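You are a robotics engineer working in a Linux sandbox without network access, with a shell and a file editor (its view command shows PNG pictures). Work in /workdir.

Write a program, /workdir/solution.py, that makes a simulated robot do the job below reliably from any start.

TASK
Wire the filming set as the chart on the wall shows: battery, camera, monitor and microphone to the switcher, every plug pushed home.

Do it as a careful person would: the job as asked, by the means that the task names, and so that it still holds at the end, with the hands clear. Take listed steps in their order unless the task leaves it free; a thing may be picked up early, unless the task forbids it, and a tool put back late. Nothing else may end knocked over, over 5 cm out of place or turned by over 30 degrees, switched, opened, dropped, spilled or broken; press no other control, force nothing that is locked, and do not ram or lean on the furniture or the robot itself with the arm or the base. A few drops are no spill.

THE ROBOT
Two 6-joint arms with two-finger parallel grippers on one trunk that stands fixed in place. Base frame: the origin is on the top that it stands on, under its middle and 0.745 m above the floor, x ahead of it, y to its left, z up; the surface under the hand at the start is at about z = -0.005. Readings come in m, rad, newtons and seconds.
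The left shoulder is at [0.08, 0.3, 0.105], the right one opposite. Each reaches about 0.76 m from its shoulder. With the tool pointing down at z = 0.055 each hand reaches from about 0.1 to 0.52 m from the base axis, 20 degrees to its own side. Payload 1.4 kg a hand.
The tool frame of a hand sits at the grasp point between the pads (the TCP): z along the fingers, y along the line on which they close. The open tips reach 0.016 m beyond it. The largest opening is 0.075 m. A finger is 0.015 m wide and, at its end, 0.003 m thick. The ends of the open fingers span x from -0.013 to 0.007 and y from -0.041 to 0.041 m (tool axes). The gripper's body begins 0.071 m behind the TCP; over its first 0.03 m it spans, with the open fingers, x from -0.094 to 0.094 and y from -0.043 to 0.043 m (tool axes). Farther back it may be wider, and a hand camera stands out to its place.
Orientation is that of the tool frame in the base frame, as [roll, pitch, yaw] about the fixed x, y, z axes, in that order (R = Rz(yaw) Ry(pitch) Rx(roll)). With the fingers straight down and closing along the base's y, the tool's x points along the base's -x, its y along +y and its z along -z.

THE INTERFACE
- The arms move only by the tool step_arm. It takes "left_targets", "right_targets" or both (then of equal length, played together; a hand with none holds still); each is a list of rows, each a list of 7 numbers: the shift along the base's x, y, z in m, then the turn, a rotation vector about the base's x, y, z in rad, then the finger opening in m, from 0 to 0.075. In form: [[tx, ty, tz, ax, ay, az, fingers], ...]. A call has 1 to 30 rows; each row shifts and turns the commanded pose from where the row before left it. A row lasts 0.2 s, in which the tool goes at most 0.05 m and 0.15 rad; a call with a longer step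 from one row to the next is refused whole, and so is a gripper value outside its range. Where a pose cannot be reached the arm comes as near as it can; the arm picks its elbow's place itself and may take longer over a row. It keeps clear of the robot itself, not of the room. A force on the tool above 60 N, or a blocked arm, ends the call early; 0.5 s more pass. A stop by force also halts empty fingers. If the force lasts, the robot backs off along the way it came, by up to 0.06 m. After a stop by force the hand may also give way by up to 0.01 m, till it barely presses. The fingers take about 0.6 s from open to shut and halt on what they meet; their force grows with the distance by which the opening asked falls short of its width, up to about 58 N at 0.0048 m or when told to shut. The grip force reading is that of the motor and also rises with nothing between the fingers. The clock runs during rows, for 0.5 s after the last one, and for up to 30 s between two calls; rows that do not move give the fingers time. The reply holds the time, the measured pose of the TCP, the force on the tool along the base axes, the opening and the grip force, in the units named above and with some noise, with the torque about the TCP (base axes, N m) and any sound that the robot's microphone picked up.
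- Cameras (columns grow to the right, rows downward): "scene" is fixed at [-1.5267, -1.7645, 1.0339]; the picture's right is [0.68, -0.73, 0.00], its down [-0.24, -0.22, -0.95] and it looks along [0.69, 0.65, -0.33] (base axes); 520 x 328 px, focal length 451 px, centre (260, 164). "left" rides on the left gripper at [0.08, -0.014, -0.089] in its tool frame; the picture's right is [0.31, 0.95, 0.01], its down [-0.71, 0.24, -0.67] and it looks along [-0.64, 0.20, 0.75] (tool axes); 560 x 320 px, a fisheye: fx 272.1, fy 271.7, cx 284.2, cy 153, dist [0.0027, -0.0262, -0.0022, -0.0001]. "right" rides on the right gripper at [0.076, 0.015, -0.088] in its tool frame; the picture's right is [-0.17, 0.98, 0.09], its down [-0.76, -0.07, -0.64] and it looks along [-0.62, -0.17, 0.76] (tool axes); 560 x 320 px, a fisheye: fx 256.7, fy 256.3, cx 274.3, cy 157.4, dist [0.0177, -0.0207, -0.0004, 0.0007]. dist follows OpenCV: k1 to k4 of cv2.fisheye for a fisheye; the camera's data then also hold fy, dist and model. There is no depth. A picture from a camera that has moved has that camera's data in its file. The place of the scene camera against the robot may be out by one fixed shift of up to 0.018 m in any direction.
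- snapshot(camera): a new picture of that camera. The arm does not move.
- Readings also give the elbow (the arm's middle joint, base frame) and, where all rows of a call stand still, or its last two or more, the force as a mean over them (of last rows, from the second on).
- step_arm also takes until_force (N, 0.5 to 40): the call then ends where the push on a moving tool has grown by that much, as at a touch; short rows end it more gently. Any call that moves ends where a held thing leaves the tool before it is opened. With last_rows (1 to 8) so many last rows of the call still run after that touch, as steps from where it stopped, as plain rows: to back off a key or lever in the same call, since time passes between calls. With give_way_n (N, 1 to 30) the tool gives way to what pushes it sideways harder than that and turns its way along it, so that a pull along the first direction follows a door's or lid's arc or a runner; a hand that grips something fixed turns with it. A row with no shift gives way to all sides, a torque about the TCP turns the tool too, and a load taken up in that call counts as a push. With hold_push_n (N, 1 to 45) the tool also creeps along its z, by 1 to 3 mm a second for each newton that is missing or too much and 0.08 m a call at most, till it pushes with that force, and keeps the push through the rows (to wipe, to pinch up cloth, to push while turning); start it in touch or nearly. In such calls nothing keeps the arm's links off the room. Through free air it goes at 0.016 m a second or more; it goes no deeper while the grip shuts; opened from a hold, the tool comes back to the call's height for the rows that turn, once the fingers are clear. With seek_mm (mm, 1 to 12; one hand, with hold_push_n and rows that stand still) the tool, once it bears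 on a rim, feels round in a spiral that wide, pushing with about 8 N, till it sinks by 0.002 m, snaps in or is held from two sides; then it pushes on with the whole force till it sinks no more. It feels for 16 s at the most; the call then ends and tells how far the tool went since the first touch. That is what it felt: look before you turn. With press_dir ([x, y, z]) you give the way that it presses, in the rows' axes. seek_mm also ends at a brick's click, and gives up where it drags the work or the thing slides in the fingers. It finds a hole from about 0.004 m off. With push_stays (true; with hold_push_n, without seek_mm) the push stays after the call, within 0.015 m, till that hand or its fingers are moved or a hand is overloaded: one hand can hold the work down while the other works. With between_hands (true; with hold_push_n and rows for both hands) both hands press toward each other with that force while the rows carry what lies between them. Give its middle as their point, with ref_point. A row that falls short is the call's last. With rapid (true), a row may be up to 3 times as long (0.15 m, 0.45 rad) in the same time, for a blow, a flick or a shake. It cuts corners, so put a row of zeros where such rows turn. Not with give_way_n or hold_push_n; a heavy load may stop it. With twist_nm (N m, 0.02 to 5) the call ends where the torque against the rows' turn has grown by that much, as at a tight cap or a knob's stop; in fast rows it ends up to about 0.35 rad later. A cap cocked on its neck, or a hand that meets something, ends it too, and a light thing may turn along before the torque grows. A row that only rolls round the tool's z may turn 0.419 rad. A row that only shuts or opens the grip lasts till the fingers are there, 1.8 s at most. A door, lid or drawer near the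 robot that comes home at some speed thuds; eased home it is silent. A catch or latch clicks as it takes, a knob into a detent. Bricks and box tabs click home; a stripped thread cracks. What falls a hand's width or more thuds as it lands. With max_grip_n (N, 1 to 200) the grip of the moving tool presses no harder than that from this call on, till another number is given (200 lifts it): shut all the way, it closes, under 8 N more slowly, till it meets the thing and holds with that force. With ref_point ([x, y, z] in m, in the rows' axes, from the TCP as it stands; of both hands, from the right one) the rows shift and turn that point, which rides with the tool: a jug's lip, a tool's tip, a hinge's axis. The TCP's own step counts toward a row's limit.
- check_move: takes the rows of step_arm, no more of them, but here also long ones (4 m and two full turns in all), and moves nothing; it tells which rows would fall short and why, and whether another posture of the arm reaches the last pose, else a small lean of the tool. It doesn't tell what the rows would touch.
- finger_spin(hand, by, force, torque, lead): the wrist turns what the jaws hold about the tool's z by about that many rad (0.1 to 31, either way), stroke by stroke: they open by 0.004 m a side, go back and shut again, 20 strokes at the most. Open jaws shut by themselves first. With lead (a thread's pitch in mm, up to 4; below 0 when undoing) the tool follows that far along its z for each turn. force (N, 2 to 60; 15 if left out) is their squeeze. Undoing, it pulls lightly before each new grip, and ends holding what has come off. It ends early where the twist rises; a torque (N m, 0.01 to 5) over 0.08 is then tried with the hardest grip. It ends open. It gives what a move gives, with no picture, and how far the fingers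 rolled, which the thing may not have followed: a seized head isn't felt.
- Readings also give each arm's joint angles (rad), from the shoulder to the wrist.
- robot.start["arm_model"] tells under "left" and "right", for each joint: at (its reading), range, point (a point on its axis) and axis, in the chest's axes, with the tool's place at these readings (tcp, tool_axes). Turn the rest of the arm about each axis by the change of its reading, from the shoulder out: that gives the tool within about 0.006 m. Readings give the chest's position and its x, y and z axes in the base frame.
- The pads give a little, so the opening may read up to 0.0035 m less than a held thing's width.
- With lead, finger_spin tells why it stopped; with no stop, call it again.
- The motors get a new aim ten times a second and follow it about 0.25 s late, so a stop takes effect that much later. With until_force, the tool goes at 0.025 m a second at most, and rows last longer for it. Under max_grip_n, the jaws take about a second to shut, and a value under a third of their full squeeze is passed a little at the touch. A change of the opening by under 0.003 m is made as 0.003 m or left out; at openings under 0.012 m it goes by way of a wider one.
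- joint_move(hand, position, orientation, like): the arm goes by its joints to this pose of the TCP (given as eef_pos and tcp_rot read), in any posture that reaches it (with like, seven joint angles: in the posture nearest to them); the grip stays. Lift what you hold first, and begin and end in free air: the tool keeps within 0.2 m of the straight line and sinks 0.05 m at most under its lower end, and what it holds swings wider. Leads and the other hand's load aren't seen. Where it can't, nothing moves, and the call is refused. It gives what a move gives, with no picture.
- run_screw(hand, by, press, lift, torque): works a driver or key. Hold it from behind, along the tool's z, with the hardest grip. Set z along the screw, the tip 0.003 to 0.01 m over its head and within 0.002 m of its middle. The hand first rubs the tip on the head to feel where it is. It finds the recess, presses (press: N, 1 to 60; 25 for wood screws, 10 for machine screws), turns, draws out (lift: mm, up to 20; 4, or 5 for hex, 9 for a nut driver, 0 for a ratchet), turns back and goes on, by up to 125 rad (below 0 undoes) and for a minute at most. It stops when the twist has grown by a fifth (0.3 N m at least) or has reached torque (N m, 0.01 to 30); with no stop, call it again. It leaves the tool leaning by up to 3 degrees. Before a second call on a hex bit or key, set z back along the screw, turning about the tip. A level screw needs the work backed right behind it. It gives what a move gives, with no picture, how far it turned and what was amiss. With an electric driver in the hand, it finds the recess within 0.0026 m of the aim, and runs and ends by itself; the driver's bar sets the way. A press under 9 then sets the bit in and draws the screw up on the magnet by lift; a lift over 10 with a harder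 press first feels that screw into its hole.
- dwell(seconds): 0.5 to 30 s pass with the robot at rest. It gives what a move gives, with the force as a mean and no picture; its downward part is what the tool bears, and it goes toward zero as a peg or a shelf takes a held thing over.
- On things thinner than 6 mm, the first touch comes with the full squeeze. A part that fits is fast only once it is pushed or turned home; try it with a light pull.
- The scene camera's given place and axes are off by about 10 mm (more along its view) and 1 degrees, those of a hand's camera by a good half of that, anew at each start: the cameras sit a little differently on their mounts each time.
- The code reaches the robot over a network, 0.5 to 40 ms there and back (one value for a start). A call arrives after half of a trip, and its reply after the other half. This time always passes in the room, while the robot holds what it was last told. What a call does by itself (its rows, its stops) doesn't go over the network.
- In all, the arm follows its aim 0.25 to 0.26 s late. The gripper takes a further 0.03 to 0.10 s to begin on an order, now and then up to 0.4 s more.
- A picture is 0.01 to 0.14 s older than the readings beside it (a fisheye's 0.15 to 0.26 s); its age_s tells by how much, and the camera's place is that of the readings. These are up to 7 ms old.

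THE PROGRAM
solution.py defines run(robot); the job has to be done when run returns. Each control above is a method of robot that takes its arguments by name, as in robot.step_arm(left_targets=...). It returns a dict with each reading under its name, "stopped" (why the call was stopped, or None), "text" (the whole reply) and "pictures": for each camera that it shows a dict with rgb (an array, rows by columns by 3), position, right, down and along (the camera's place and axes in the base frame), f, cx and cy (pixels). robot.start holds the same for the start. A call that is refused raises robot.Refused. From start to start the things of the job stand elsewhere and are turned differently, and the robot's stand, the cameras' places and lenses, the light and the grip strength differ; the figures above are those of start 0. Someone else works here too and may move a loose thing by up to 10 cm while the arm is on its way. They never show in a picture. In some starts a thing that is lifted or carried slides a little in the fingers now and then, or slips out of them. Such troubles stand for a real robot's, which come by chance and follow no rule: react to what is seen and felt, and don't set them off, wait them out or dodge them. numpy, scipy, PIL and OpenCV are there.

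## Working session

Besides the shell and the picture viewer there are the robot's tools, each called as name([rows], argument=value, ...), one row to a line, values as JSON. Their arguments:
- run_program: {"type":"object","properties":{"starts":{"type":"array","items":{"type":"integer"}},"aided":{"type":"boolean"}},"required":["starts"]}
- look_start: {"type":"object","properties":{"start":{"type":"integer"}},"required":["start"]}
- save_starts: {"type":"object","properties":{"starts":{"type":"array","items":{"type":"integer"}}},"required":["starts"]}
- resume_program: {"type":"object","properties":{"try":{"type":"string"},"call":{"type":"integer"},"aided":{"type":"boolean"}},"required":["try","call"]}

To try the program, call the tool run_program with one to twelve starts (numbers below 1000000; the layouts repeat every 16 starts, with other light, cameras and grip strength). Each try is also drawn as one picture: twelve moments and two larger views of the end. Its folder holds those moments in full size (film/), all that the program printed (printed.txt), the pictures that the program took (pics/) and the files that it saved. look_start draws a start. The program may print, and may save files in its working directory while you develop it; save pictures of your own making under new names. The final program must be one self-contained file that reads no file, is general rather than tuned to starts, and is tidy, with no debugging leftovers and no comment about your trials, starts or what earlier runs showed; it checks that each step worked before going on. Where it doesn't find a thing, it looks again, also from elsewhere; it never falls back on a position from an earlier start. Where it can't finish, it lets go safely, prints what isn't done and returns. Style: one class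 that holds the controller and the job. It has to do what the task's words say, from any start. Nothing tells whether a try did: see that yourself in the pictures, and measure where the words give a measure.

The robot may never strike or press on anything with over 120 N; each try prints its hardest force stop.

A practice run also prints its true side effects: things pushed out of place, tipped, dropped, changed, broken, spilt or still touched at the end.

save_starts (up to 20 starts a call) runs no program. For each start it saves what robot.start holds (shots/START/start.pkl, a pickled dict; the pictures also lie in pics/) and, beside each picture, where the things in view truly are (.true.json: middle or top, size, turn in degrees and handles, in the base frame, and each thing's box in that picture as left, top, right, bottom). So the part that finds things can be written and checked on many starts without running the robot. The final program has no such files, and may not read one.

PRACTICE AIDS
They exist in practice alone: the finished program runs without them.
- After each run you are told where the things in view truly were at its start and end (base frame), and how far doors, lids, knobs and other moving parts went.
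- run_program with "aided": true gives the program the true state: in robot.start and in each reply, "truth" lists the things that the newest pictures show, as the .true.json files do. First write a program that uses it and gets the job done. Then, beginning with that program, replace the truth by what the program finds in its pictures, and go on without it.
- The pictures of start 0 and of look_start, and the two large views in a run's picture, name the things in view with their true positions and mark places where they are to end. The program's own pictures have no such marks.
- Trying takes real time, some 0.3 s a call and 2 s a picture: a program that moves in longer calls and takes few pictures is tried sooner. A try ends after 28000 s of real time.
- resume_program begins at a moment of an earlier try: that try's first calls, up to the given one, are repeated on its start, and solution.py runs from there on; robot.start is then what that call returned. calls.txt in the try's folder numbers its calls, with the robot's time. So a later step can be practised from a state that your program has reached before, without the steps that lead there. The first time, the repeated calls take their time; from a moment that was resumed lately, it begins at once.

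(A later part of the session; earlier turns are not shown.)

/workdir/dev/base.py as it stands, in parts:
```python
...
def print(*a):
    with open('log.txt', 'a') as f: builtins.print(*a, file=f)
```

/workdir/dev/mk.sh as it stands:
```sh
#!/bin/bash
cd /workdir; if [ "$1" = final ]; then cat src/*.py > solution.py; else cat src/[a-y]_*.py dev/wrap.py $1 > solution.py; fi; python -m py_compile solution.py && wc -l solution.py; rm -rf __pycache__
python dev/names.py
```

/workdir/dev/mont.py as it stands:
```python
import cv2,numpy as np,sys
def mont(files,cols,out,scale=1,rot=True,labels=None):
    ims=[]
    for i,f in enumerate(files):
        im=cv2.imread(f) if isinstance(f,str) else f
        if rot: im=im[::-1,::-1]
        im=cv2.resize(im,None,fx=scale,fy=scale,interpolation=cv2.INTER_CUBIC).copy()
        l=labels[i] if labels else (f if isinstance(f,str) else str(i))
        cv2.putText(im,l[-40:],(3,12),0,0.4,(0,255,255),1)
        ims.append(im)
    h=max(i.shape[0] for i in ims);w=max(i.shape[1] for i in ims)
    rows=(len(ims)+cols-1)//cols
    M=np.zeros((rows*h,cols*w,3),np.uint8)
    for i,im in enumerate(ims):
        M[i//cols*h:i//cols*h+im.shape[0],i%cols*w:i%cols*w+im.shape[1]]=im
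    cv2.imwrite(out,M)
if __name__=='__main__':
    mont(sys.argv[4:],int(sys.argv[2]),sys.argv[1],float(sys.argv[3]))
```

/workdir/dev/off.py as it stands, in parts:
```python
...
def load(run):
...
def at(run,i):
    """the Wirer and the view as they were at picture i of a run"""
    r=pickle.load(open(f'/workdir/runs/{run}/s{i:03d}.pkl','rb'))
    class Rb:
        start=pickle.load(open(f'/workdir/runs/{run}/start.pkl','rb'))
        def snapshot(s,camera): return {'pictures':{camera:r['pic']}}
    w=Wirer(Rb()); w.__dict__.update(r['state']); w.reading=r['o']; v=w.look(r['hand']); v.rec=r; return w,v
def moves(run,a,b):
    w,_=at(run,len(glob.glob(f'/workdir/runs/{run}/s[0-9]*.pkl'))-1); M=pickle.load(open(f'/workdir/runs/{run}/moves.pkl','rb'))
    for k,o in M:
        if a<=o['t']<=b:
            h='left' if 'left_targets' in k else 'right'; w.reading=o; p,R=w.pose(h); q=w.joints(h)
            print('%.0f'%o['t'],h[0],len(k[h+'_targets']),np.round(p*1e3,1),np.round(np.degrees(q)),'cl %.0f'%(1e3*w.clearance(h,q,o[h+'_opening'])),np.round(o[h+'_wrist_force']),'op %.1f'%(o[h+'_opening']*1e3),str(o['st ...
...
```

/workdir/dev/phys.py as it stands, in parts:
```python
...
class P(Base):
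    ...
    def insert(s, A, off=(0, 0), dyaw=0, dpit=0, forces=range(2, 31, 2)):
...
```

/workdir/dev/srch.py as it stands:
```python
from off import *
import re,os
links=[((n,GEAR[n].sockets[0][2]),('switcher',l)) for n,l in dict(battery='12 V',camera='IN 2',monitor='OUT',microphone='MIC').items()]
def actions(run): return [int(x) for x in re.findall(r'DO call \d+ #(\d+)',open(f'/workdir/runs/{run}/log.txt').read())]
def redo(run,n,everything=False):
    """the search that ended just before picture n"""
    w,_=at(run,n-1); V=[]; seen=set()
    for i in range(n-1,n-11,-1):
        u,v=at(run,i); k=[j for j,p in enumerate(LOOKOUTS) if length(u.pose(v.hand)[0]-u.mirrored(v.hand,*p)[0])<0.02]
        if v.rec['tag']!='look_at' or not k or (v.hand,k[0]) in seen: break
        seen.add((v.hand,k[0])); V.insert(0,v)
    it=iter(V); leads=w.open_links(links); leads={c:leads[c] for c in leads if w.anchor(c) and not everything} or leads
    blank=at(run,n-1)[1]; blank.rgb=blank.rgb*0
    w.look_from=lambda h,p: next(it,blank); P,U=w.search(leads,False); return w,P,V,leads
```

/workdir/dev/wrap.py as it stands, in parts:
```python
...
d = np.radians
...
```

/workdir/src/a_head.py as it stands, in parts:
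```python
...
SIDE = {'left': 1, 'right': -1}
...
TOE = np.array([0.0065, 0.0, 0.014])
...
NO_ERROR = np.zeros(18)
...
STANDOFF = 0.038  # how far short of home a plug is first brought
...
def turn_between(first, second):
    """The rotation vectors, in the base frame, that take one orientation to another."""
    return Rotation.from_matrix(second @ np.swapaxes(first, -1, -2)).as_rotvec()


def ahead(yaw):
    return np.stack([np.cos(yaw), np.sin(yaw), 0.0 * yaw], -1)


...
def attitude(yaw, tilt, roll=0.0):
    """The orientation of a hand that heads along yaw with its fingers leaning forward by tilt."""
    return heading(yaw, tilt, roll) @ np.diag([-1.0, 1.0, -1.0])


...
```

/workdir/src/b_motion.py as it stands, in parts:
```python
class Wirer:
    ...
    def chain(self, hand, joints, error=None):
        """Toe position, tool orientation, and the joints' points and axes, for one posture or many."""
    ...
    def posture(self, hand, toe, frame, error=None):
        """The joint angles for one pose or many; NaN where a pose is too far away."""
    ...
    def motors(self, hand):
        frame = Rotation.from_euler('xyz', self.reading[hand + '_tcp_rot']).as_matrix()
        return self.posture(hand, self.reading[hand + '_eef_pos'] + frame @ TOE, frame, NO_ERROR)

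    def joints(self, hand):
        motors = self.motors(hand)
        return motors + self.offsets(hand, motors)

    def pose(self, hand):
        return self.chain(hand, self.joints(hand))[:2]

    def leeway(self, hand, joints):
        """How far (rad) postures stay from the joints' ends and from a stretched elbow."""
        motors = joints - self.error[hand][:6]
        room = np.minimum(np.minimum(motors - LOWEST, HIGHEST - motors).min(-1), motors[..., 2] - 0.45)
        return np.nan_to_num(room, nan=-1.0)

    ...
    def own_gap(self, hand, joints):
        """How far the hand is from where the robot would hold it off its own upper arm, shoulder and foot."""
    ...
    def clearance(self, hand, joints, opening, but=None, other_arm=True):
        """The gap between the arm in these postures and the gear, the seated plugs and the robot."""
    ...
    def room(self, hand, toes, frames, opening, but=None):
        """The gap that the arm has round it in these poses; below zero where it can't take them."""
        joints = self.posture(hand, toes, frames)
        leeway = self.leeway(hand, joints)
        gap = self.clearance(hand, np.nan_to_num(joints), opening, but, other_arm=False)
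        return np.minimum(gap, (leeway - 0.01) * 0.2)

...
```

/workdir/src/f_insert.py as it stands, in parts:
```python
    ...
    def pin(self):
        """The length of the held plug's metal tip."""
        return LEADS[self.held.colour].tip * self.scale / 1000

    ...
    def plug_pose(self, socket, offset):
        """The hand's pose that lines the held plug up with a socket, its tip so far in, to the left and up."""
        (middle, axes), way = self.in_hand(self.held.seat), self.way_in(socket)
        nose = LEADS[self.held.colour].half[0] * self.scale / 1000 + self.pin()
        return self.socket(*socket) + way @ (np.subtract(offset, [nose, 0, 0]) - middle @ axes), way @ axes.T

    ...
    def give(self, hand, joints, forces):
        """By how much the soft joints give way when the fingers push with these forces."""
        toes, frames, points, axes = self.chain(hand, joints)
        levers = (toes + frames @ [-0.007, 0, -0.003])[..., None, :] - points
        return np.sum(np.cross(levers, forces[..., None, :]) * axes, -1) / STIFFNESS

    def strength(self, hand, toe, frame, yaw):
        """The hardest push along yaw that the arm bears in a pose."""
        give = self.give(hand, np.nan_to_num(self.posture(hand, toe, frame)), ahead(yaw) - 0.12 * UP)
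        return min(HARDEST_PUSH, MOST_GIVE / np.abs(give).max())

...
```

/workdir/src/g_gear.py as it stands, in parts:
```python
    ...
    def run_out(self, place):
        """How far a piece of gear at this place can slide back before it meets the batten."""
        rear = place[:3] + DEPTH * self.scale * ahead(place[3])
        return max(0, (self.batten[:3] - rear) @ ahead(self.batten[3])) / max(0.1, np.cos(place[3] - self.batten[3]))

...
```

View /workdir/view/a.png

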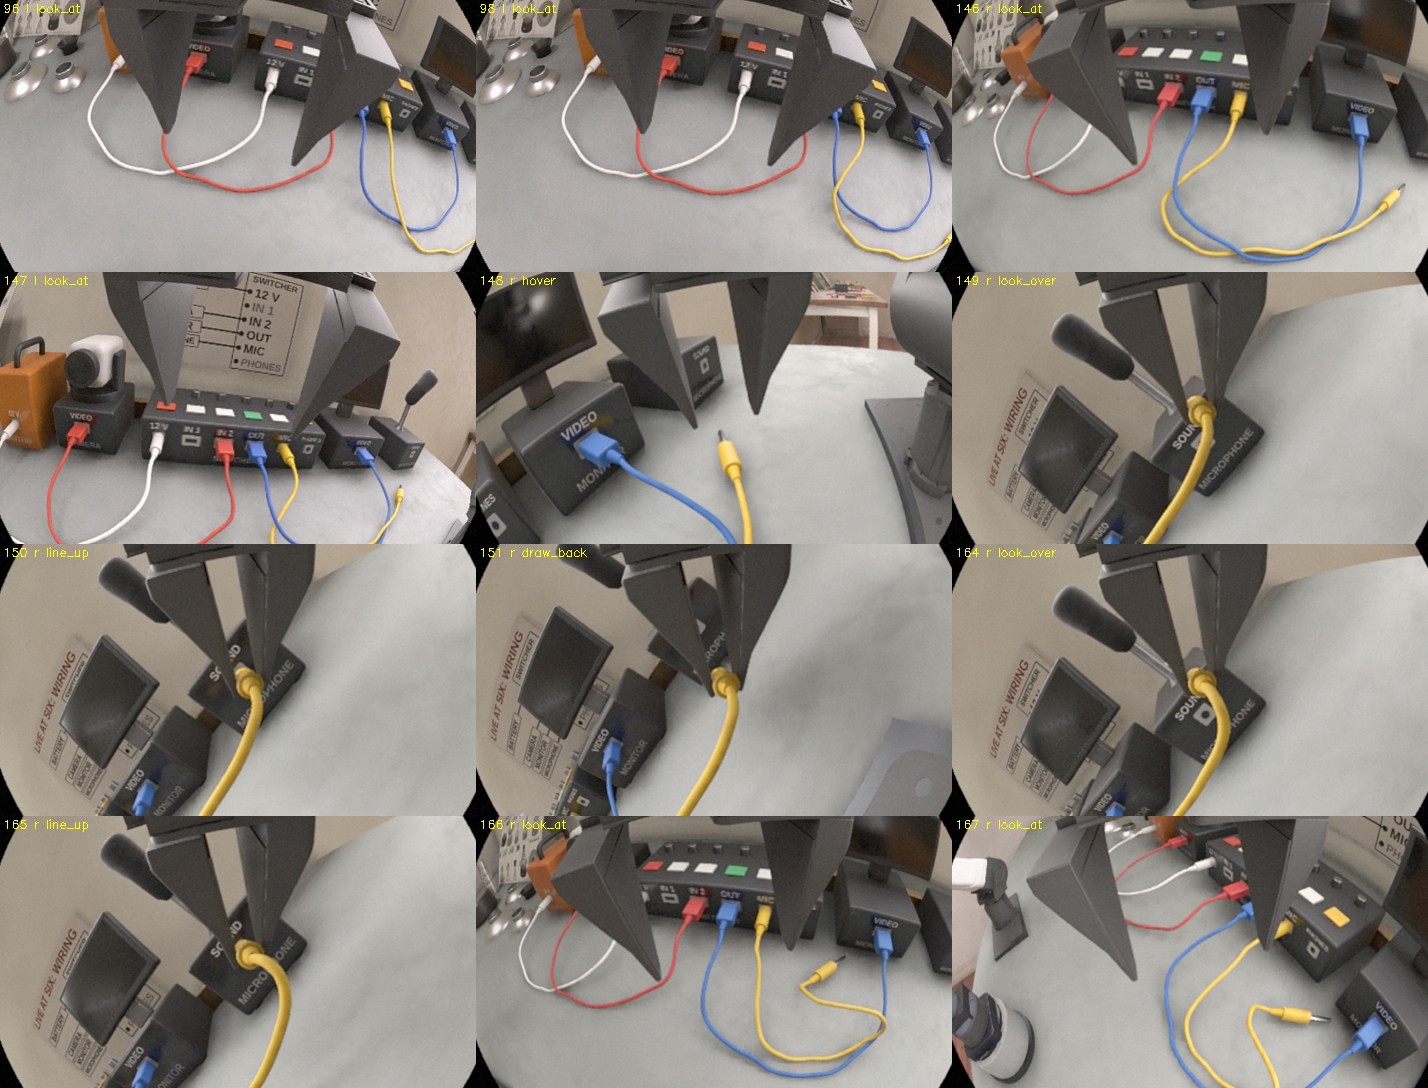

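```bash
cd /workdir && cat > dev/t62.py <<'E'
exec(open('/workdir/dev/off.py').read())
run,a,b=sys.argv[1],int(sys.argv[2]),int(sys.argv[3])
w,v=at(run,a); ta=v.rec['o']['t']; tb=at(run,b)[1].rec['o']['t']
M=pickle.load(open(f'/workdir/runs/{run}/moves.pkl','rb')); print('err',np.round(np.degrees(w.error['right'][:6]),1))
for k,o in M:
    if ta<=o['t']<=tb:
        h='left' if 'left_targets' in k else 'right'; w.reading=o; p,R=w.pose(h); q=w.joints(h); rows=np.array(k[h+'_targets'])
        print('%.0f'%o['t'],h[0],len(rows),'cmd',np.round(rows[:,:3].sum(0)*1e3,1),np.round(p*1e3,1),np.round(np.degrees(w.motors(h))),'own %.0f cl %.0f'%(1e3*w.own_gap(h,q),1e3*w.clearance(h,q,o[h+'_opening'])),np.round(o[h+'_wrist_force']),str(o['stopped'] or '')[:60],[ (a,str(b)[:100]) for a,b in o.items() if not a.startswith(('left','right','chest')) and a not in('t','stopped')])
E
python dev/t62.py 040_start73 149 152 | cut -c1-260; grep -n "" runs/040_start73/calls.txt | sed -n '690,694p' | cut -c1-300
```

```text
err [-0.1 -0.7 -1.2  1.1  2.   1.5]
1289 r 19 cmd [ -23.2 -137.5    1.4] [ 214.4 -442.3   64.1] [-75.   2. 124.  70.  48. -58.] own 46 cl 46 [ 1.  1. -0.]  []
1290 r 3 cmd [  0.9  24.6 -31.4] [ 216.5 -418.8   31.1] [-75.  -1. 136.  58.  51. -55.] own 14 cl 14 [-1. -1.  0.]  []
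1291 r 2 cmd [-0.4  0.   1.7] [ 216.3 -419.4   32.7] [-75.  -2. 136.  58.  51. -55.] own 15 cl 15 [ 1.  1. -1.]  []
1293 r 2 cmd [ 3.   1.2 -3.8] [ 219.3 -418.2   29.3] [-74.  -2. 137.  56.  51. -54.] own 12 cl 12 [-0.  0. -1.]  []
1294 r 2 cmd [ 2.9 -0.7 -0.5] [ 220.  -418.2   29.2] [-74.  -2. 137.  56.  51. -54.] own 12 cl 12 [-0. -1.  1.]  []
1295 r 2 cmd [ 2.2 -0.7 -0.5] [ 220.  -418.2   29.2] [-74.  -2. 137.  56.  51. -54.] own 12 cl 12 [ 0. -1. -0.]  []
1296 r 2 cmd [ 2.2 -0.7 -0.5] [ 220.  -418.2   29.2] [-74.  -2. 137.  56.  51. -54.] own 12 cl 12 [ 0.  0. -0.]  []
1296 r 2 cmd [ 2.2 -0.7 -0.5] [ 220.  -418.2   29.2] [-74.  -2. 137.  56.  51. -54.] own 12 cl 12 [ 0. -1. -0.]  []
1298 r 2 cmd [ 2.2 -0.7 -0.5] [ 220.  -418.2   29.2] [-74.  -2. 137.  56.  51. -54.] own 12 cl 12 [0. 0. 0.]  []
1298 r 4 cmd [ 9.8 -4.5  0.5] [ 220.  -418.2   29.2] [-74.  -2. 137.  56.  51. -54.] own 12 cl 12 [-0.  0. -1.]  []
1300 r 4 cmd [-3.1 -1.1  1. ] [ 220.  -418.2   29.2] [-74.  -2. 137.  56.  51. -54.] own 12 cl 12 [ 0. -1.  0.]  []
1301 r 4 cmd [ 3.1 -2.6  1.1] [ 220.  -418.2   29.2] [-74.  -2. 137.  56.  51. -54.] own 12 cl 12 [ 0. -1.  0.]  []
1302 r 4 cmd [ 3.1 -2.6  1.2] [ 220.  -418.2   29.2] [-74.  -2. 137.  56.  51. -54.] own 12 cl 12 [-1. -1. -0.]  []
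1304 r 4 cmd [ 3.  -2.6  1.3] [ 220.  -418.2   29.2] [-74.  -2. 137.  56.  51. -54.] own 12 cl 12 [ 0. -0.  0.]  []
1305 r 4 cmd [ 3.  -2.5  1.4] [ 220.  -418.2   29.2] [-74.  -2. 137.  56.  51. -54.] own 12 cl 12 [-0. -0. -1.]  []
1306 r 4 cmd [ 3.  -2.5  1.5] [ 220.  -418.2   29.2] [-74.  -2. 137.  56.  51. -54.] own 12 cl 12 [-1. -1. -0.]  []
1308 r 4 cmd [ 2.9 -2.4  1.6] [ 220.  -418.2   29.2] [-74.  -2. 137.  56.  51. -54.] own 12 cl 12 [ 0. -1. -1.]  []
1309 r 4 cmd [ 2.9 -2.4  1.7] [ 220.  -418.2   29.2] [-74.  -2. 137.  56.  51. -54.] own 12 cl 12 [-1. -1. -1.]  []
1310 r 4 cmd [ 2.8 -2.3  1.7] [ 220.  -418.2   29.2] [-74.  -2. 137.  56.  51. -54.] own 12 cl 12 [-0.  0.  1.]  []
1311 r 18 cmd [0. 0. 0.] [ 220.  -418.2   29.2] [-74.  -2. 137.  56.  51. -54.] own 12 cl 12 [ 1. -0.  0.]  []
1312 r 20 cmd [0. 0. 0.] [ 220.  -418.2   29.2] [-74.  -2. 137.  56.  51. -54.] own 12 cl 12 [ 0. -1. -1.]  []
1312 r 20 cmd [0. 0. 0.] [ 220.  -418.2   29.2] [-74.  -2. 137.  56.  51. -54.] own 12 cl 12 [ 0.  0. -1.]  []
1313 r 22 cmd [0. 0. 0.] [ 220.  -418.2   29.2] [-74.  -2. 137.  56.  51. -54.] own 12 cl 12 [ 0. -0. -0.]  []
1314 r 22 cmd [0. 0. 0.] [ 220.  -418.2   29.2] [-74.  -2. 137.  56.  51. -54.] own 12 cl 12 [-0. -2. -0.]  []
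1315 r 22 cmd [0. 0. 0.] [ 220.  -418.2   29.2] [-74.  -2. 137.  56.  51. -54.] own 12 cl 12 [-0. -0. -1.]  []
1316 r 6 cmd [-30.5  25.7 -13.1] [ 188.8 -391.8   15.9] [-74.  -2. 139.  60.  42. -51.] own -1 cl -1 [ 1. -0. -0.]  []
1317 r 3 cmd [-0.   0.  -0.1] [ 188.8 -391.8   15.9] [-74.  -2. 139.  60.  42. -51.] own -1 cl -1 [ 0. -0. -1.]  []
1320 r 8 cmd [-43.5  10.6   0.2] [ 146.8 -382.6   15.5] [-86.  -2. 141.  69.  38. -65.] own 3 cl 3 [ 1. -0.  0.]  []
690:690 1292.8 s step_arm
691:691 1293.7 s step_arm
692:692 1294.7 s step_arm
693:693 1295.6 s step_arm
694:694 1296.5 s step_arm
```

```bash
cd /workdir && grep -l "check_move" dev/*.py keep/*.py 2>/dev/null; ls -t dev | head -100 | tr '\n' ' '; grep -l GUARD dev/*.py; ls runs | tr '\n' ' ' | cut -c1-2500
```

```text
dev/body_check.py
t62.py e28.py t61.py t60.py t55.py t54.py e27.py t51.py e26.py t53.py e25.py t52.py e24.py odd.sh t50.py e23.py t49.py body_stuck.py t48.py e22.py e21.py t47.py e20.py t46.py t45.py e19.py t44.py wrap.py e18.py t43.py srch.py t42.py t41.py top.py t35.py t40.py e17.py t39.py e16.py e15.py t38.py blk.pkl t37.py e14.py t36.py e13.py reached.pkl t34.py t33.py t32.py body_check.py mk.sh names.py mock.py body_shove.py t30.py t31.py tilt.py lg2.sh body_blue2.py body_blue.py t26.py t25.py t23.py t24.py ed.py body_gear.py t22.py t21.py t20.py t19.py t18.py off.py res.py lg.sh t17.py t16.py tr.py t15.py t14.py t13.py show.py t12.py t11.py t10.py t6.py t8.py t7.py t9.py t5.py t4.py layouts.pkl feas.py wrap0.py e12.py t3.py e11.py e10.py lay.py e9.py dev/e13.py
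002_start8 003_start8 004_start12 004_start6 005_start6 006_start6 007_start6 008_start6 009_start6 010_start6 011_start6 012_start6 013_start12 013_start2 013_start3 014_start6 015_start6 016_start0 016_start1 016_start13 016_start14 016_start15 016_start4 016_start5 016_start7 016_start9 017_start0 017_start2 017_start3 018_start0 018_start10 018_start2 018_start3 019_start0 019_start10 019_start11 019_start2 019_start3 019_start6 020_start3 021_start13 021_start15 021_start4 021_start5 021_start7 021_start8 021_start9 022_start0 022_start1 022_start10 022_start11 022_start15 022_start2 022_start3 022_start8 023_start8 024_start8 025_start8 026_start8 027_start12 027_start13 027_start14 027_start3 027_start4 027_start5 027_start6 027_start7 027_start8 027_start9 028_start3 029_start12 029_start19 029_start21 029_start22 029_start25 029_start28 029_start3 029_start5 029_start6 029_start9 030_start19 030_start21 030_start22 030_start25 030_start28 031_start25 032_start16 032_start17 032_start18 032_start20 032_start23 032_start24 032_start25 032_start26 032_start27 032_start29 032_start30 032_start31 033_start29 033_start30 033_start34 033_start37 033_start41 033_start43 033_start45 033_start46 034_start37 035_start37 036_start37 037_start18 037_start24 037_start25 037_start28 037_start29 037_start37 037_start41 037_start45 038_start48 038_start49 038_start51 038_start52 038_start54 038_start55 038_start58 038_start63 039_start50 039_start53 039_start56 039_start57 039_start59 039_start60 039_start61 039_start62 040_start57 040_start61 040_start64 040_start66 040_start67 040_start69 040_start73 040_start77 
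```

```bash
cd /workdir && cat dev/body_check.py; cat dev/res.py; ls runs/031_start25; head -c 1500 runs/031_start25/log.txt; cat dev/t34.py | head -50
```

```text
def body(w, p):
    R = p.r; so = ('microphone', 'SOUND'); h = 'right'; out = []
    w.travel(h, np.array([.3, -.33, .16]), attitude(-0.4, .3))
    def ask(h, Q):
        toes, frames, _, _ = w.chain(h, np.vstack([w.aim[h], Q]), NO_ERROR); t = toes - frames @ TOE
        return R.check_move(**{h + '_targets': [[*map(float, np.r_[t[i + 1] - t[i], turn_between(frames[i], frames[i + 1])]), 0.013] for i in range(len(t) - 1)]})
    for tilt in (37, 25):
        w.held = Record(colour='yellow', tilt=d(tilt), seat=np.zeros(6)); q = w.posture(h, *w.plug_pose(so, [-0.004, 0, 0]))
        log(tilt, {k: v for k, v in ask(h, q - w.offsets(h, q)).items() if k not in ('truth', 'pictures')})
    rng = np.random.default_rng(0); w.error = {k: NO_ERROR for k in SIDE}; B = w.obstacles()[:6]
    while len(out) < 900:
        toe = np.array([rng.uniform(.1, .3), rng.uniform(-.48, .1), rng.choice([0, .04, .06, .08, .12])]); a = rng.uniform(-2.2, 2.2), rng.uniform(0, .85); q = w.posture(h, toe, attitude(*a))
        if w.leeway(h, q) > 0.02:
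            c, r = w.balls(h, q, .013); g = (w.distances(c, B) - r[:, None]).min()
            if -0.015 < g < 0.035: out.append((q, toe, a, g, {k: v for k, v in ask(h, q).items() if k not in ('truth', 'pictures')}))
    pickle.dump(out, open('check.pkl', 'wb'))
"""res.py RUN PIC BODYFILE: a dev solution that starts with the state saved at picture PIC"""
import sys,pickle,base64,glob,subprocess
run,i,body=sys.argv[1],int(sys.argv[2]),open(sys.argv[3]).read()
r=pickle.load(open(f'/workdir/runs/{run}/s{i:03d}.pkl','rb')); st=pickle.load(open(f'/workdir/runs/{run}/start.pkl','rb'))
blob=base64.b64encode(pickle.dumps((st,r['state']))).decode()
open('/tmp/res_tail.py','w').write(f'''
def run(robot):
    import base64
    st, state = pickle.loads(base64.b64decode("{blob}")); p = Proxy.__new__(Proxy); p.__dict__.update(r=robot, start=st, Refused=robot.Refused, truth=robot.start.get('truth') or [], calls=0, moves=[], last={{}})
    pickle.dump(st, open('start.pkl', 'wb')); w = Dev(p); w.__dict__.update(state); w.reading = robot.start; w.aim = {{h: w.motors(h) for h in SIDE}}; w.gs = w.td = ''
    try: body(w, p)
    except Exception: log(traceback.format_exc()); print('EXCEPTION')
    pickle.dump(w.robot.moves, open('moves.pkl', 'wb')); log('END seated', len(w.seated), 'calls', p.calls)
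{body}''')
subprocess.run(['/workdir/dev/mk.sh','/tmp/res_tail.py']); print('picture at call',r['call'])
calls.txt
check.pkl
film
film.png
log.txt
moves.pkl
pics
printed.txt
solution.py
start.pkl
    NO TRAVEL #0 right [157 -380 220] [300 -330 160] <-6 -11 101 74 -5 16> at [157 -380 220] body
37 {'stopped': None, 'text': 'every row is in reach', 'every row is in reach': ''}
25 {'stopped': None, 'text': 'every row is in reach', 'every row is in reach': ''}
END seated 0 calls 0
from t32 import *
import os
def seg(C,a,b):
    t=np.clip(np.sum((C-a[:,None])*(b-a)[:,None],-1)/np.sum((b-a)**2,-1)[:,None],0,1); return length(C-a[:,None]-t[...,None]*(b-a)[:,None])
S0=np.array([[82,21,-121,21],[0,53,-57,14],[0,-53,-57,14],[-76,30,-42,34],[-76,-30,-42,34],[33,24,-102,17]])/1e3
def gaps(h,q):
    toe,F,P,A=w.chain(h,q,NO_ERROR); S=S0*[1,-SIDE[h],1,1]; C=toe[:,None]+(S[:,:3]-TOE)@np.swapaxes(F,1,2); u=(P[:,2]-P[:,1])/.264
    b=np.array([[0.06,0.3*SIDE[h],0,0.038,0.1,0.02,0]])
    return np.array([seg(C,P[:,1]-.007*u,P[:,2])-.045,w.distances(C,b)[...,0]-.036,seg(C,P[:,0]*[1,1,0],P[:,0]*[1,1,.6])-.064])-S[:,3]
if __name__=='__main__':
  G=gaps('right',Q); print(Counter(tuple(map(int,np.unravel_index(G[:,i].argmin(),G[:,i].shape))) for i in np.flatnonzero(~ok)).most_common(9))
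  R={}
  for run in sorted(glob.glob('/workdir/runs/0[23]*')):
    if not os.path.exists(run+'/moves.pkl') or not run.split('/')[-1][:3] in('022','027','030'): continue
    M=pickle.load(open(run+'/moves.pkl','rb')); s=run.split('/')[-1]
    for h in SIDE:
        q=[]
        for k,o in M:
            if h+'_targets' in k: w.reading=o; q.append(w.motors(h))
        q=np.array(q); R.setdefault(h,[]).append(q); G=gaps(h,q); g=G.min((0,2)); i=np.argsort(g)[:3]
        s+=' | '+h[0]+' '+' '.join('%.0f%s'%(g[j]*1e3,'UPC'[G[:,j].min(1).argmin()]+str(G[:,j].min(0).argmin())) for j in i)
    print(s)
  pickle.dump({h:np.vstack(R[h]) for h in R},open('reached.pkl','wb'))
  u,_=at('030_start25',151); so=('microphone','SOUND'); g0=u.gear[so[0]].copy(); h='right'
  for back,dy in ((0,0),(.02,0),(.01,8)):
   for tilt in (37,32):
    for roll in (0,15,30,-15):
      g=g0+np.r_[back*ahead(g0[3]),0]; g[:3]+=.06*(ahead(g[3])-ahead(g[3]+d(dy))); g[3]+=d(dy); u.gear[so[0]]=g
      u.held=Record(colour='yellow',tilt=d(tilt),seat=np.r_[0,0,0,0,0,-d(roll)]); PP=[u.plug_pose(so,o) for o in([u.pin()-STANDOFF,0,.04],[-.01,0,.003],[-.004,0,0],[u.pin(),0,0])]; q=np.array([u.posture(h,*p) for p in PP]); G=gaps(h,q-u.offsets(h,q))
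      print('%.3f'%back,dy,tilt,roll,np.round(G.min((0,2))*1e3),G.min(2).argmin(0),np.round([u.room(h,*p,.013)*1e3 for p in PP]),np.round(np.degrees(q[1])))
```

```bash
cd /workdir && python - <<'E'
import pickle,re,collections
o=pickle.load(open('runs/031_start25/check.pkl','rb'))
print(collections.Counter(re.sub(r'[-\d.]+','N',r[4]['text']) for r in o).most_common(8)); print([r[4] for r in o if 'every' not in r[4]['text']][:2])
E
cat dev/t32.py | head -30; cat src/g_gear.py
```

```text
[('every row is in reach', 306), ('right hand would fall short: row N (row N: joint N at its end (N is at the shoulder); short by N m and N rad; another posture of the arm reaches the last pose)', 214), ("right hand would fall short: row N (row N: the arm would meet the robot's body; short by N m and N rad; no clear posture reaches the last pose from here; it does with the tool turned by [N, N, N] rad about the base axes)", 209), ("right hand would fall short: row N (row N: the arm would meet the robot's body; short by N m and N rad; another posture of the arm reaches the last pose)", 91), ('right hand would fall short: row N (row N: joint N at its end (N is at the shoulder); short by N m and N rad; no clear posture reaches the last pose from here; it does with the tool turned by [N, N, N] rad about the base axes)', 37), ("right hand would fall short: row N (row N: the arm would meet the robot's body; short by N m and N rad; no clear posture reaches the last pose from here)", 32), ('right hand would fall short: row N (row N: joint N at its end (N is at the shoulder); short by N m and N rad; no clear posture reaches the last pose from here)', 11)]
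[{'stopped': None, 'text': 'right hand would fall short: row 1 (row 1: joint 4 at its end (1 is at the shoulder); short by 0.309 m and 0.698 rad; another posture of the arm reaches the last pose)', 'right hand would fall short': 'row 1 (row 1: joint 4 at its end (1 is at the shoulder); short by 0.309 m and 0.698 rad; another posture of the arm reaches the last pose)'}, {'stopped': None, 'text': 'right hand would fall short: row 1 (row 1: joint 4 at its end (1 is at the shoulder); short by 0.201 m and 0.733 rad; another posture of the arm reaches the last pose)', 'right hand would fall short': 'row 1 (row 1: joint 4 at its end (1 is at the shoulder); short by 0.201 m and 0.733 rad; another posture of the arm reaches the last pose)'}]
import sys; sys.path.insert(0,'/workdir/dev')
from off import *
w,_=at('030_start25',24); w.error={k:NO_ERROR for k in SIDE}; h='right'
o=pickle.load(open('/workdir/runs/031_start25/check.pkl','rb'))
o=[x for x in o if 'every row' in x[4]['text'] or 'no clear' in x[4]['text'] and 'meet' in x[4]['text']]
Q=np.array([x[0] for x in o]); ok=np.array(['every row' in x[4]['text'] for x in o]); C,r=w.balls(h,Q,.013); B=w.obstacles()[:6]
D=w.distances(C,B)-r[:,None]; g=D.min((1,2)); ij=np.array([np.unravel_index(x.argmin(),x.shape) for x in D])
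if __name__=='__main__':
  grp=np.digitize(ij[:,0],[22,28,30,32,33])
  for a in range(6):
    for b in range(6):
        m=(grp==a)&(ij[:,1]==b)
        if m.sum()>2: print(['finger','rail','front','bracket','camera','arm'][a],b,'ok',(m&ok).sum(),np.round(np.sort(g[m&ok])[:3]*1e3),'bad',(m&~ok).sum(),np.round(np.sort(g[m&~ok])[-6:]*1e3))
  im=np.full((700,1400,3),255,np.uint8)
  for c,k,x in zip(C,ok,o):
    col=(0,160,0) if k else (0,0,255); p=c[32]; P=lambda p:(int(700-(p[1]+.15)*2000),int(620-p[0]*2000))
    cv2.circle(im,P(p),4,col,-1); cv2.line(im,P(p),P(p+.12*(x[1]-p)),col,1)
  for b in B: cv2.rectangle(im,P(b[:2]-b[3:5]),P(b[:2]+b[3:5]),(0,0,0),1)
  cv2.imwrite('/workdir/view/a.png',im)

    # ---------------------------------------------------------------- setting the gear straight

    def run_out(self, place):
        """How far a piece of gear at this place can slide back before it meets the batten."""
        rear = place[:3] + DEPTH * self.scale * ahead(place[3])
        return max(0, (self.batten[:3] - rear) @ ahead(self.batten[3])) / max(0.1, np.cos(place[3] - self.batten[3]))

    def backed(self, name):
        """Whether the batten would take a push on the face of this piece of gear squarely."""
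        place = self.gear[name]
        rear = place[:3] + (DEPTH * self.scale + self.run_out(place)) * ahead(place[3])
        aside = (rear - self.batten[:3]) @ ahead(self.batten[3] + np.pi / 2)
        return abs(aside) < BATTEN_HALF - 0.02 and abs(place[3] - self.batten[3]) < 0.16 and self.run_out(place) < 0.055

    def passages(self, name):
        """Clear ways, as rows of places, that take a piece of gear to a square stand at the batten; the best first."""
        place, row, half = self.gear[name], heading(self.batten[3]), DEPTH * self.scale / 2
        body = (np.vstack([self.lattice(np.array(box), 5) for box in self.blocks([name])]) - place[:3]) @ heading(place[3])
        batten = [*(self.batten[:3] + 0.03 * row[:, 0])[:2], self.table, 0.02, BATTEN_HALF, 0.03, self.batten[3]]
        boxes, found = np.vstack([self.obstacles(but=name), batten]), []
        middle = place[:3] + half * ahead(place[3])
        back, aside, _ = (middle - self.batten[:3]) @ row
        share = np.linspace(0, 1, 15)[:, None]
        yaws = place[3] + (self.batten[3] - place[3]) * (1 - np.cos(np.pi * share[:, 0])) / 2
        for goal, *detour in grid(aside + np.arange(-0.15, 0.151, 0.01), [0, -0.025, -0.05, -0.08], [0, -0.03, 0.03], [0]):
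            if abs(goal) < BATTEN_HALF - 0.035:
                way = share * [-half - 0.012 - back, goal - aside, 0] + np.sin(np.pi * share) * detour
                places = np.c_[middle + way @ row.T - half * ahead(yaws), yaws]
                gaps = self.distances(places[:, None, :3] + body @ heading(-yaws), boxes).min((1, 2))
                if gaps.min() > min(0.008, gaps[0] - 0.003) and gaps[-1] > 0.01:
                    found.append((abs(goal) + 0.5 * length(detour) - 3 * np.minimum(gaps, 0.02)[[-1, 4, 7, 10]].sum(), places))
        return [places for _, places in sorted(found, key=lambda passage: passage[0])]

    def holds_on(self, name, places):
        """The best hold on a piece of gear for a passage: its cost, the hand, and the hand's poses."""
        behind, height, _, twists = HANDLES[name]
        points = places[:, :3] + self.scale * (behind * ahead(places[:, 3]) + (height - SOCKET_HEIGHT) * UP)
        twist, tilt = np.radians(grid(twists, [0, 15, 30, 45, 60])).T
        frames = attitude(places[:, 3] + twist[:, None], tilt[:, None])
        toes, holds = points - frames @ PAD, []
        for hand in SIDE:
            room = np.minimum(self.room(hand, toes, frames, WIDE, but=name).min(1),
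                              self.room(hand, (toes - 0.06 * frames[..., 2] + 0.02 * UP)[:, [0, -1]], frames[:, [0, -1]], WIDE).min(1))
            costs = np.where(room > 0.004, 0.01 / room.clip(0.004, 0.02) + 0.5 * tilt + np.abs(np.sin(twist)), np.inf)
            best = np.argmin(costs)
            holds.append((costs[best], hand, toes[best], frames[best]))
        return min(holds, key=lambda hold: hold[0])

    def litter(self, views, place):
        """How much of the leads lies where a piece of gear would stand, from 0 to 1."""
        floor = grid(np.arange(-0.002, 0.06, 0.004), np.arange(-0.044, 0.045, 0.004), [0.005 - SOCKET_HEIGHT])
        points, seen, covered = place[:3] + self.scale * floor @ heading(-place[3]), 0.5, 0
        for view in views:
            pixels = self.project(view, self.eye(view), points)
            covered, seen = covered + self.sample(sum(self.paint(view).values()), pixels), seen + self.sample(view.bare, pixels)
        return np.sort(covered / seen)[-6:].mean()

    def stands(self, name, views):
        """The best way to stand a piece of gear square before the batten, as a list of one or none."""
        found = []
        for rank, places in enumerate(self.passages(name)[:40]):
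            cost, hand, toes, frames = self.holds_on(name, places)
            if np.isfinite(cost) and self.litter(views, places[-1]) < 0.4:
                found.append(Record(name=name, hand=hand, toes=toes, frames=frames, cost=cost + 0.01 * rank))
        return sorted(found, key=lambda stand: stand.cost)[:1]

    def straighten(self, stand):
        """Lift a piece of gear by its top and set it down at its new stand."""
        hand, toes, frames = stand.hand, stand.toes, stand.frames
        self.park(OTHER[hand])
        self.grip[hand] = WIDE
        if not self.travel(hand, toes[0] - 0.06 * frames[0, :, 2] + 0.02 * UP, frames[0]):
            return
        if self.settle(hand, toes[0], frames[0], 0.002, 3) and abs(self.fingers(hand, 0) - HANDLES[stand.name][2]) < 0.008:
            for weight in range(4, 19, 2):
                if not self.press(hand, toes[0] + 0.006 * UP, frames[0], weight * UP) or self.pose(hand)[0][2] > toes[0, 2] + 0.005:
                    break
            if self.press(hand, toes + 0.016 * UP, frames, weight * UP):
                self.press(hand, toes[-1] + np.outer([0.008, 0.002, 0, 0], UP), frames[-1], np.outer([1, 1, 0.5, 0], weight * UP))
            (toe, frame), place = self.pose(hand), self.gear[stand.name]
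            spin = turn_between(frames[0], frame)[2]
            self.gear[stand.name] = np.r_[(toe + turn(spin * UP) @ (place[:3] - toes[0]))[:2], place[2], place[3] + spin]
        self.press(hand, *self.pose(hand), 0 * UP)
        self.fingers(hand, WIDE)
        toe, frame = self.pose(hand)
        self.shift(hand, toe - 0.06 * frame[:, 2] + 0.02 * UP, frame, step=0.012, still=2)

    def shove(self, name):
        """Push a piece of gear back to the batten with shut fingers, away from the leads and off any that it stands on."""
        place, way, frame = self.gear[name], ahead(self.batten[3]), attitude(self.batten[3], 0.9)
        toes = place[:3] - 0.016 * UP + np.outer(np.arange(-0.025, self.run_out(place) - 0.008, 0.006), way)
        hand = max(SIDE, key=lambda hand: self.room(hand, toes, frame, 0, but=name).min())
        toes = toes[np.minimum.accumulate(self.room(hand, toes, frame, 0, but=name)) > 0.005]
        self.park(OTHER[hand])
        self.grip[hand] = 0
        if len(toes) and self.travel(hand, toes[0], frame):
            self.press(hand, toes, frame, np.outer(2 * np.arange(len(toes)).clip(0, 5), way))
            self.press(hand, *self.pose(hand), 0 * UP)
            toe = self.pose(hand)[0]
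            self.gear[name] = place + np.r_[max(0, (toe - place[:3]) @ way + 0.008) * way, 0]
            self.shift(hand, toe - 0.03 * way + 0.02 * UP, frame)
```

```bash
cd /workdir && cat > dev/body_check2.py <<'E'
def body(w, p):
    R = p.r; so = ('microphone', 'SOUND'); h = 'right'; out = []
    def ask(h, Q):
        toes, frames, _, _ = w.chain(h, np.vstack([w.aim[h], Q]), NO_ERROR); t = toes - frames @ TOE
        return R.check_move(**{h + '_targets': [[*map(float, np.r_[t[i + 1] - t[i], turn_between(frames[i], frames[i + 1])]), 0.0] for i in range(len(t) - 1)]})
    rng = np.random.default_rng(0); w.error = {k: NO_ERROR for k in SIDE}
    while len(out) < 1500:
        toe = np.array([rng.uniform(.15, .3), rng.uniform(-.48, -.2), rng.uniform(.025, .05)]); a = rng.uniform(-.7, .4), rng.uniform(0.3, 1.0), rng.uniform(-1.1, 1.1)
        q = w.posture(h, toe, attitude(*a)); q0 = w.posture(h, toe + [.05, 0, .07], attitude(*a))
        if w.leeway(h, q) > 0.02 and w.leeway(h, q0) > 0.02 and -0.015 < (g := w.own_gap(h, q)) < 0.035:
            out.append((q, toe, a, g, {k: v for k, v in ask(h, np.array([q0, q])).items() if k not in ('truth', 'pictures')}))
    pickle.dump(out, open('check.pkl', 'wb'))
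E
python dev/res.py 040_start73 149 dev/body_check2.py; cat dev/t45.py
```

```text
1965 solution.py
picture at call 686
from srch import *
def plan(run,n,top=3,hover=False):
    w,P,V,leads=redo(run,n); t=time.time(); w.find_loops(V); C=[]; D=[]
    for c in leads:
        for l in leads[c]:
            db=w.drawback(V,P,c,l); D+=['%s%s%.0f'%(c[0],l[0][0][:2],db)]*bool(db)
            for x in w.choices(V,P[c],l): x.cost+=db; C.append(x)
    C=sorted({(c.plug.colour,c.kind,c.socket,c.on_cord):c for c in sorted(C,key=lambda c:-c.cost)}.values(),key=lambda c:c.cost)
    f=lambda c:'%s %s %s %s[%d %d %d %d]w%d%s%s c%.1f'%(c.plug.colour[0],c.kind,c.socket[0][:3] if c.socket[0]!='switcher' else c.socket[1],c.hand[0],*c.spot*[1e3,1e3,57.3,100.1],np.degrees(c.way[0]),''.join('>%d,%d'%tuple(g[0][:2]*1e3) for g in c.goals),(lambda o:' B%.0f'%(1e3*length(o[0]))*bool(o[0].any()) if len(o) else ' NOWAY')(w.ways_out(c)),c.cost)
    old=re.search(r'#%d t\d+ (.*) cost'%n,open(f'/workdir/runs/{run}/log.txt').read()); old=re.sub(r"way |[(')]|switcher|<[^>]*> *",'',old.group(1)) if old else ''
    print(run.replace('_start',':'),n,*D,'|',' | '.join(f(c) for c in C[:top]),'|| was',old,flush=True); return w,P,V,C
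if __name__=='__main__':
    from t35 import runs
    for x in eval(sys.argv[1]): plan(*x)
```

resume_program(try="040_start73", call=686, aided=true)

```text
start 73: the program ran to its end; ended at 1318 s after 1500 calls; force stops 0; side effects: gear yellow lead b is still touched; picture: runs/041_start73/film.png
truly, at the start (base frame, m): yellow lead middle [0.141, -0.154, -0.005]; yellow plug middle [0.155, 0.069, -0.001], turned -19.0 degrees; yellow plug middle [0.145, -0.381, -0.001], turned 169.0 degrees; red lead middle [0.238, 0.115, -0.005]; red plug middle [0.271, 0.326, -0.001], turned -14.0 degrees; red plug middle [0.193, -0.082, -0.001], turned 125.0 degrees; white lead middle [0.264, -0.007, -0.005]; white plug middle [0.3, 0.21, -0.001], turned -11.0 degrees; white plug middle [0.251, -0.229, -0.001], turned 178.0 degrees; blue lead middle [0.318, -0.016, -0.005]; blue plug middle [0.402, 0.188, -0.001], turned -28.0 degrees; blue plug middle [0.273, -0.234, -0.001], turned 172.0 degrees; battery middle [0.512, 0.287, 0.071], turned -65.0 degrees; monitor middle [0.392, -0.303, 0.095], turned -105.0 degrees; small fountain tier middle [0.448, 0.389, 0.008], turned -82.0 degrees; microphone middle [0.299, -0.421, 0.104], turned -157.0 degrees
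truly, at the end (base frame, m): yellow lead middle [0.224, -0.273, 0.046]; yellow plug middle [0.363, -0.135, 0.036], turned -105.0 degrees; yellow plug middle [0.226, -0.451, 0.07], turned -105.0 degrees; red lead middle [0.301, 0.08, 0.012]; red plug middle [0.427, 0.144, 0.036], turned -105.0 degrees; red plug middle [0.376, -0.048, 0.036], turned -105.0 degrees; white lead middle [0.318, 0.175, 0.012]; white plug middle [0.437, 0.26, 0.036], turned -101.0 degrees; white plug middle [0.399, 0.037, 0.036], turned -105.0 degrees; blue lead middle [0.236, -0.156, 0.011]; blue plug middle [0.365, -0.09, 0.035], turned -106.0 degrees; blue plug middle [0.313, -0.281, 0.035], turned -105.0 degrees; microphone middle [0.342, -0.451, 0.104], turned -102.0 degrees; monitor middle [0.393, -0.303, 0.095], turned -105.0 degrees; small fountain tier middle [0.448, 0.389, 0.008], turned -82.0 degrees; large fountain tier middle [0.459, 0.529, 0.011], turned -130.0 degrees
```

```bash
cd /workdir && cat > dev/t63.py <<'E'
import sys,re; sys.path.insert(0,'/workdir/dev')
from off import *
w,_=at('040_start73',149); ERR=w.error; w.error={k:NO_ERROR for k in SIDE}; h='right'
o=pickle.load(open('/workdir/runs/041_start73/check.pkl','rb'))
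if __name__=='__main__':
    for a,b in Counter(re.sub(r'-?\d+\.\d+','N',r[4]['text']) for r in o).most_common(7): print(b,a[28:200])
o=[x for x in o if 'every row' in x[4]['text'] or 'row 1' not in x[4]['text'] and 'meet' in x[4]['text']]
Q=np.array([x[0] for x in o]); ok=np.array(['every row' in x[4]['text'] for x in o]); g=np.array([x[3] for x in o]); A=np.degrees([x[2] for x in o]); T=np.array([x[1] for x in o])
if __name__=='__main__':
  for lo in range(-15,35,5):
    m=(g>lo/1e3)&(g<(lo+5)/1e3); print(lo,[ '%d/%d'%((m&k&~ok).sum(),(m&k).sum()) for k in (A[:,2]<-20,abs(A[:,2])<20,A[:,2]>20)])
  for i in np.argsort(-g*~ok)[:12]: print(np.round(T[i]*1e3),np.round(A[i]),np.round(np.degrees(Q[i])),round(g[i]*1e3),re.findall(r'short by \S+ m and \S+',o[i][4]['text']))
E
python dev/t63.py
```

```text
877 
284  row 1, 2 (row 1: the arm would meet the robot's body; short by N m and N rad; another posture of the arm reaches the last pose)
171  row 1, 2 (row 1: the arm would meet the robot's body; short by N m and N rad; no clear posture reaches the last pose from here; it does with the tool turned by [N, N, N] r
163  row 2 (row 2: the arm would meet the robot's body; short by N m and N rad; no clear posture reaches the last pose from here; it does with the tool turned by [N, N, N] rad 
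3  row 2 (row 2: the arm would meet the robot's body; short by N m and N rad; another posture of the arm reaches the last pose)
1  row 1 (row 1: the arm would meet the robot's body; short by N m and N rad; another posture of the arm reaches the last pose)
1  row 1, 2 (row 1: the arm would meet the robot's body; short by N m and N rad; no clear posture reaches the last pose from here)
-15 ['7/23', '38/48', '27/34']
-10 ['8/33', '19/36', '17/36']
-5 ['6/34', '12/39', '12/30']
0 ['2/36', '3/43', '7/34']
5 ['1/29', '1/56', '5/43']
10 ['0/32', '1/34', '0/46']
15 ['0/19', '0/36', '0/52']
20 ['0/21', '0/39', '0/45']
25 ['0/25', '0/30', '0/24']
30 ['0/14', '0/44', '0/28']
[ 161. -395.   45.] [-1. 48. 16.] [-90. -22. 145.  73.  48. -90.] 10 ['short by 0.004 m and 0.0']
[ 195. -406.   35.] [-5. 44. 22.] [-76. -19. 145.  57.  48. -62.] 9 ['short by 0.005 m and 0.0']
[ 195. -464.   48.] [ 13.  29. -53.] [-28. -82. 173.  31. -13. -62.] 9 ['short by 0.008 m and 0.0']
[ 167. -373.   30.] [10. 43. 22.] [-78. -16. 144.  72.  44. -87.] 8 ['short by 0.008 m and 0.0']
[ 215. -377.   27.] [10. 40.  6.] [-53. -35. 151.  48.  38. -55.] 7 ['short by 0.005 m and 0.0']
[ 188. -451.   29.] [-16.  43.  24.] [-82. -12. 141.  50.  48. -56.] 7 ['short by 0.004 m and 0.0']
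[ 195. -365.   35.] [19. 46. 24.] [-67. -11. 141.  70.  48. -84.] 6 ['short by 0.009 m and 0.0']
[ 158. -421.   33.] [-15.  45.  36.] [-95.  -2. 139.  69.  50. -77.] 6 ['short by 0.009 m and 0.0']
[ 223. -381.   33.] [ 7. 45. 39.] [-67.   2. 135.  65.  54. -68.] 5 ['short by 0.008 m and 0.0']
[ 209. -380.   49.] [14. 52. 22.] [-71. -13. 141.  68.  54. -83.] 4 ['short by 0.009 m and 0.0']
[ 233. -392.   38.] [ 3. 48. 29.] [-66. -10. 141.  54.  54. -59.] 4 ['short by 0.009 m and 0.0']
[ 178. -413.   34.] [-11.  47.  27.] [-87. -14. 144.  62.  52. -70.] 2 ['short by 0.013 m and 0.0']
```

```bash
cd /workdir && cat > dev/t64.py <<'E'
import sys,re; sys.path.insert(0,'/workdir/dev')
from off import *
w,_=at('040_start73',150); h='right'; so=('microphone','SOUND'); g0=w.gear[so[0]].copy(); print(g0,w.run_out(g0),w.scale,w.batten)
for back in (0,.016):
  w.gear[so[0]]=g0+np.r_[back*ahead(g0[3]),0]
  for tilt in (20,26,32,37,43):
    s=''
    for roll in (-55,-40,-20,0,20,30,40,55):
      w.held=Record(colour='yellow',tilt=d(tilt),seat=np.zeros(6),roll=d(roll)); PP=[w.plug_pose(so,o) for o in([-.01,0,.003],[-.004,0,0],[w.pin(),0,0],[w.pin()-STANDOFF,0,.04])]; q=np.array([w.posture(h,*p) for p in PP])
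      qp=q[2]+w.give(h,q[2],25*ahead(g0[3]))
      s+=' |%3.0f%4.0f%4.0f%4.0f%3.0f'%(w.own_gap(h,q[:2]).min()*1e3,w.own_gap(h,qp)*1e3,min(w.room(h,*p,.023) for p in PP[2:])*1e3,np.degrees(w.leeway(h,q).min()),w.strength(h,*PP[2],g0[3]))
    print(tilt,s)
E
python dev/t64.py
```

```text
[ 0.28 -0.44  0.04 -0.21] 0.01824275922922575 1.0549258227198215 [ 0.51 -0.12  0.26 -0.24]
20  |-24  63 -17  24 34 |-27  77 -16  25 28 |-13  93 -12  29 25 | 11  98 -15  33 25 | 35  85 -12  23 29 | 45  77  -9  17 32 | 55  69  -5  10 36 | 54  57  -7  -1 40
26  |-35  49 -30  19 36 |-31  67 -30  20 30 |-21  83 -10  25 26 |  1  85  -2  31 27 | 25  72  -2  26 31 | 36  64  -0  20 34 | 46  56  -0  13 38 | 41  44  -0   1 40
32  |-42  36 -36  13 38 |-33  58 -40  15 31 |-23  74 -18  20 28 | -7  72   7  27 28 | 14  57   7  29 33 | 25  49   5  22 37 | 33  41   5  15 40 | 28  31   5   4 40
37  |-42  26 -43   8 40 |-36  47 -41  11 34 |-20  65 -25  17 29 |-10  59   0  23 31 |  7  44  10  31 36 | 17  37   9  25 40 | 22  29   9  17 40 | 17  20   9   6 40
43  |-37  14 -51   2 40 |-34  33 -38   6 37 |-23  50 -27  13 32 | -9  43  -9  19 34 |  2  28  11  27 40 |  9  21  11  27 40 |  9  14   9  20 40 |  6   6   6   8 40
20  | -9  78 -13  26 34 |-12  93 -15  27 28 | -1 109 -12  31 25 | 20 111 -15  34 25 | 42  98 -12  25 28 | 52  90  -9  18 31 | 60  82  -5  11 35 | 56  69  -5  -1 40
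26  |-20  65 -15  20 36 |-18  83 -16  22 30 |-10  99  -2  26 26 |  9  99  -2  33 26 | 31  85  -2  28 30 | 43  76  -0  22 33 | 47  68  -0  15 37 | 43  56  -0   3 40
32  |-28  51 -23  14 38 |-21  72 -26  17 31 |-14  90  -9  22 27 |  1  85   7  28 28 | 21  70   7  32 32 | 31  62   5  25 35 | 33  54   5  18 39 | 29  43   5   6 40
37  |-30  41 -29   9 40 |-25  61 -30  12 34 |-13  78 -16  18 29 | -3  73   6  25 30 | 13  58  10  32 34 | 22  49   9  28 38 | 22  41   9  21 40 | 18  31   9   8 40
43  |-28  30 -37   3 40 |-24  48 -27   7 37 |-15  63 -21  13 32 | -3  57  -2  20 33 |  7  42  12  28 38 | 11  34  12  32 40 |  9  26  12  24 40 |  6  17   9  12 40
```

```bash
cd /workdir && cat dev/srch.py | head -40; cat dev/top.py | head -30
```

```text
from off import *
import re,os
links=[((n,GEAR[n].sockets[0][2]),('switcher',l)) for n,l in dict(battery='12 V',camera='IN 2',monitor='OUT',microphone='MIC').items()]
def actions(run): return [int(x) for x in re.findall(r'DO call \d+ #(\d+)',open(f'/workdir/runs/{run}/log.txt').read())]
def redo(run,n,everything=False):
    """the search that ended just before picture n"""
    w,_=at(run,n-1); V=[]; seen=set()
    for i in range(n-1,n-11,-1):
        u,v=at(run,i); k=[j for j,p in enumerate(LOOKOUTS) if length(u.pose(v.hand)[0]-u.mirrored(v.hand,*p)[0])<0.02]
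        if v.rec['tag']!='look_at' or not k or (v.hand,k[0]) in seen: break
        seen.add((v.hand,k[0])); V.insert(0,v)
    it=iter(V); leads=w.open_links(links); leads={c:leads[c] for c in leads if w.anchor(c) and not everything} or leads
    blank=at(run,n-1)[1]; blank.rgb=blank.rgb*0
    w.look_from=lambda h,p: next(it,blank); P,U=w.search(leads,False); return w,P,V,leads
from off import *
from mont import mont
def ortho(w,views,res=0.002,X=(0.06,0.52),Y=(-0.5,0.52)):
    xs=np.arange(X[1],X[0],-res); ys=np.arange(Y[1],Y[0],-res)
    P=np.stack(list(np.meshgrid(xs,ys,indexing='ij'))+[np.full((len(xs),len(ys)),w.table+0.003)],-1)
    best=np.zeros(P.shape[:2]); img=np.zeros(P.shape,np.float32)
    for v in views:
        w.paint(v); e=w.eye(v); px=w.project(v,e,P); q=w.sample(v.bare,px).clip(0)>0.9
        q=q*(e[0][2]-w.table)/length(P-e[0])**3
        c=w.sample(v.rgb,px)/np.median(v.rgb[v.bare>0],0)*110
        img=np.where((q>best)[...,None],c,img); best=np.maximum(q,best)
    img=img.clip(0,255).astype(np.uint8)[...,::-1].copy()
    to=lambda p: (int((Y[1]-p[1])/res),int((X[1]-p[0])/res))
    for n in w.gear:
        b=np.array(w.blocks([n])[0]); c=b[:3]+np.array([[-1,-1,0],[1,-1,0],[1,1,0],[-1,1,0]])*b[3:6]@turn(-UP*b[6])
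        cv2.polylines(img,[np.array([to(p) for p in c])],True,(0,200,0),1)
        for s in GEAR[n].sockets: cv2.circle(img,to(w.socket(n,s[2])),2,(0,255,0),-1)
    return img,to
if __name__=='__main__':
    from t35 import runs
    I=[]; R=runs[int(sys.argv[1]):int(sys.argv[2])]
    for r in R:
        w,V=survey_views(r,10,23); I.append(ortho(w,V)[0])
    mont(I,3,'/workdir/view/a.png',1.0,labels=R)
```

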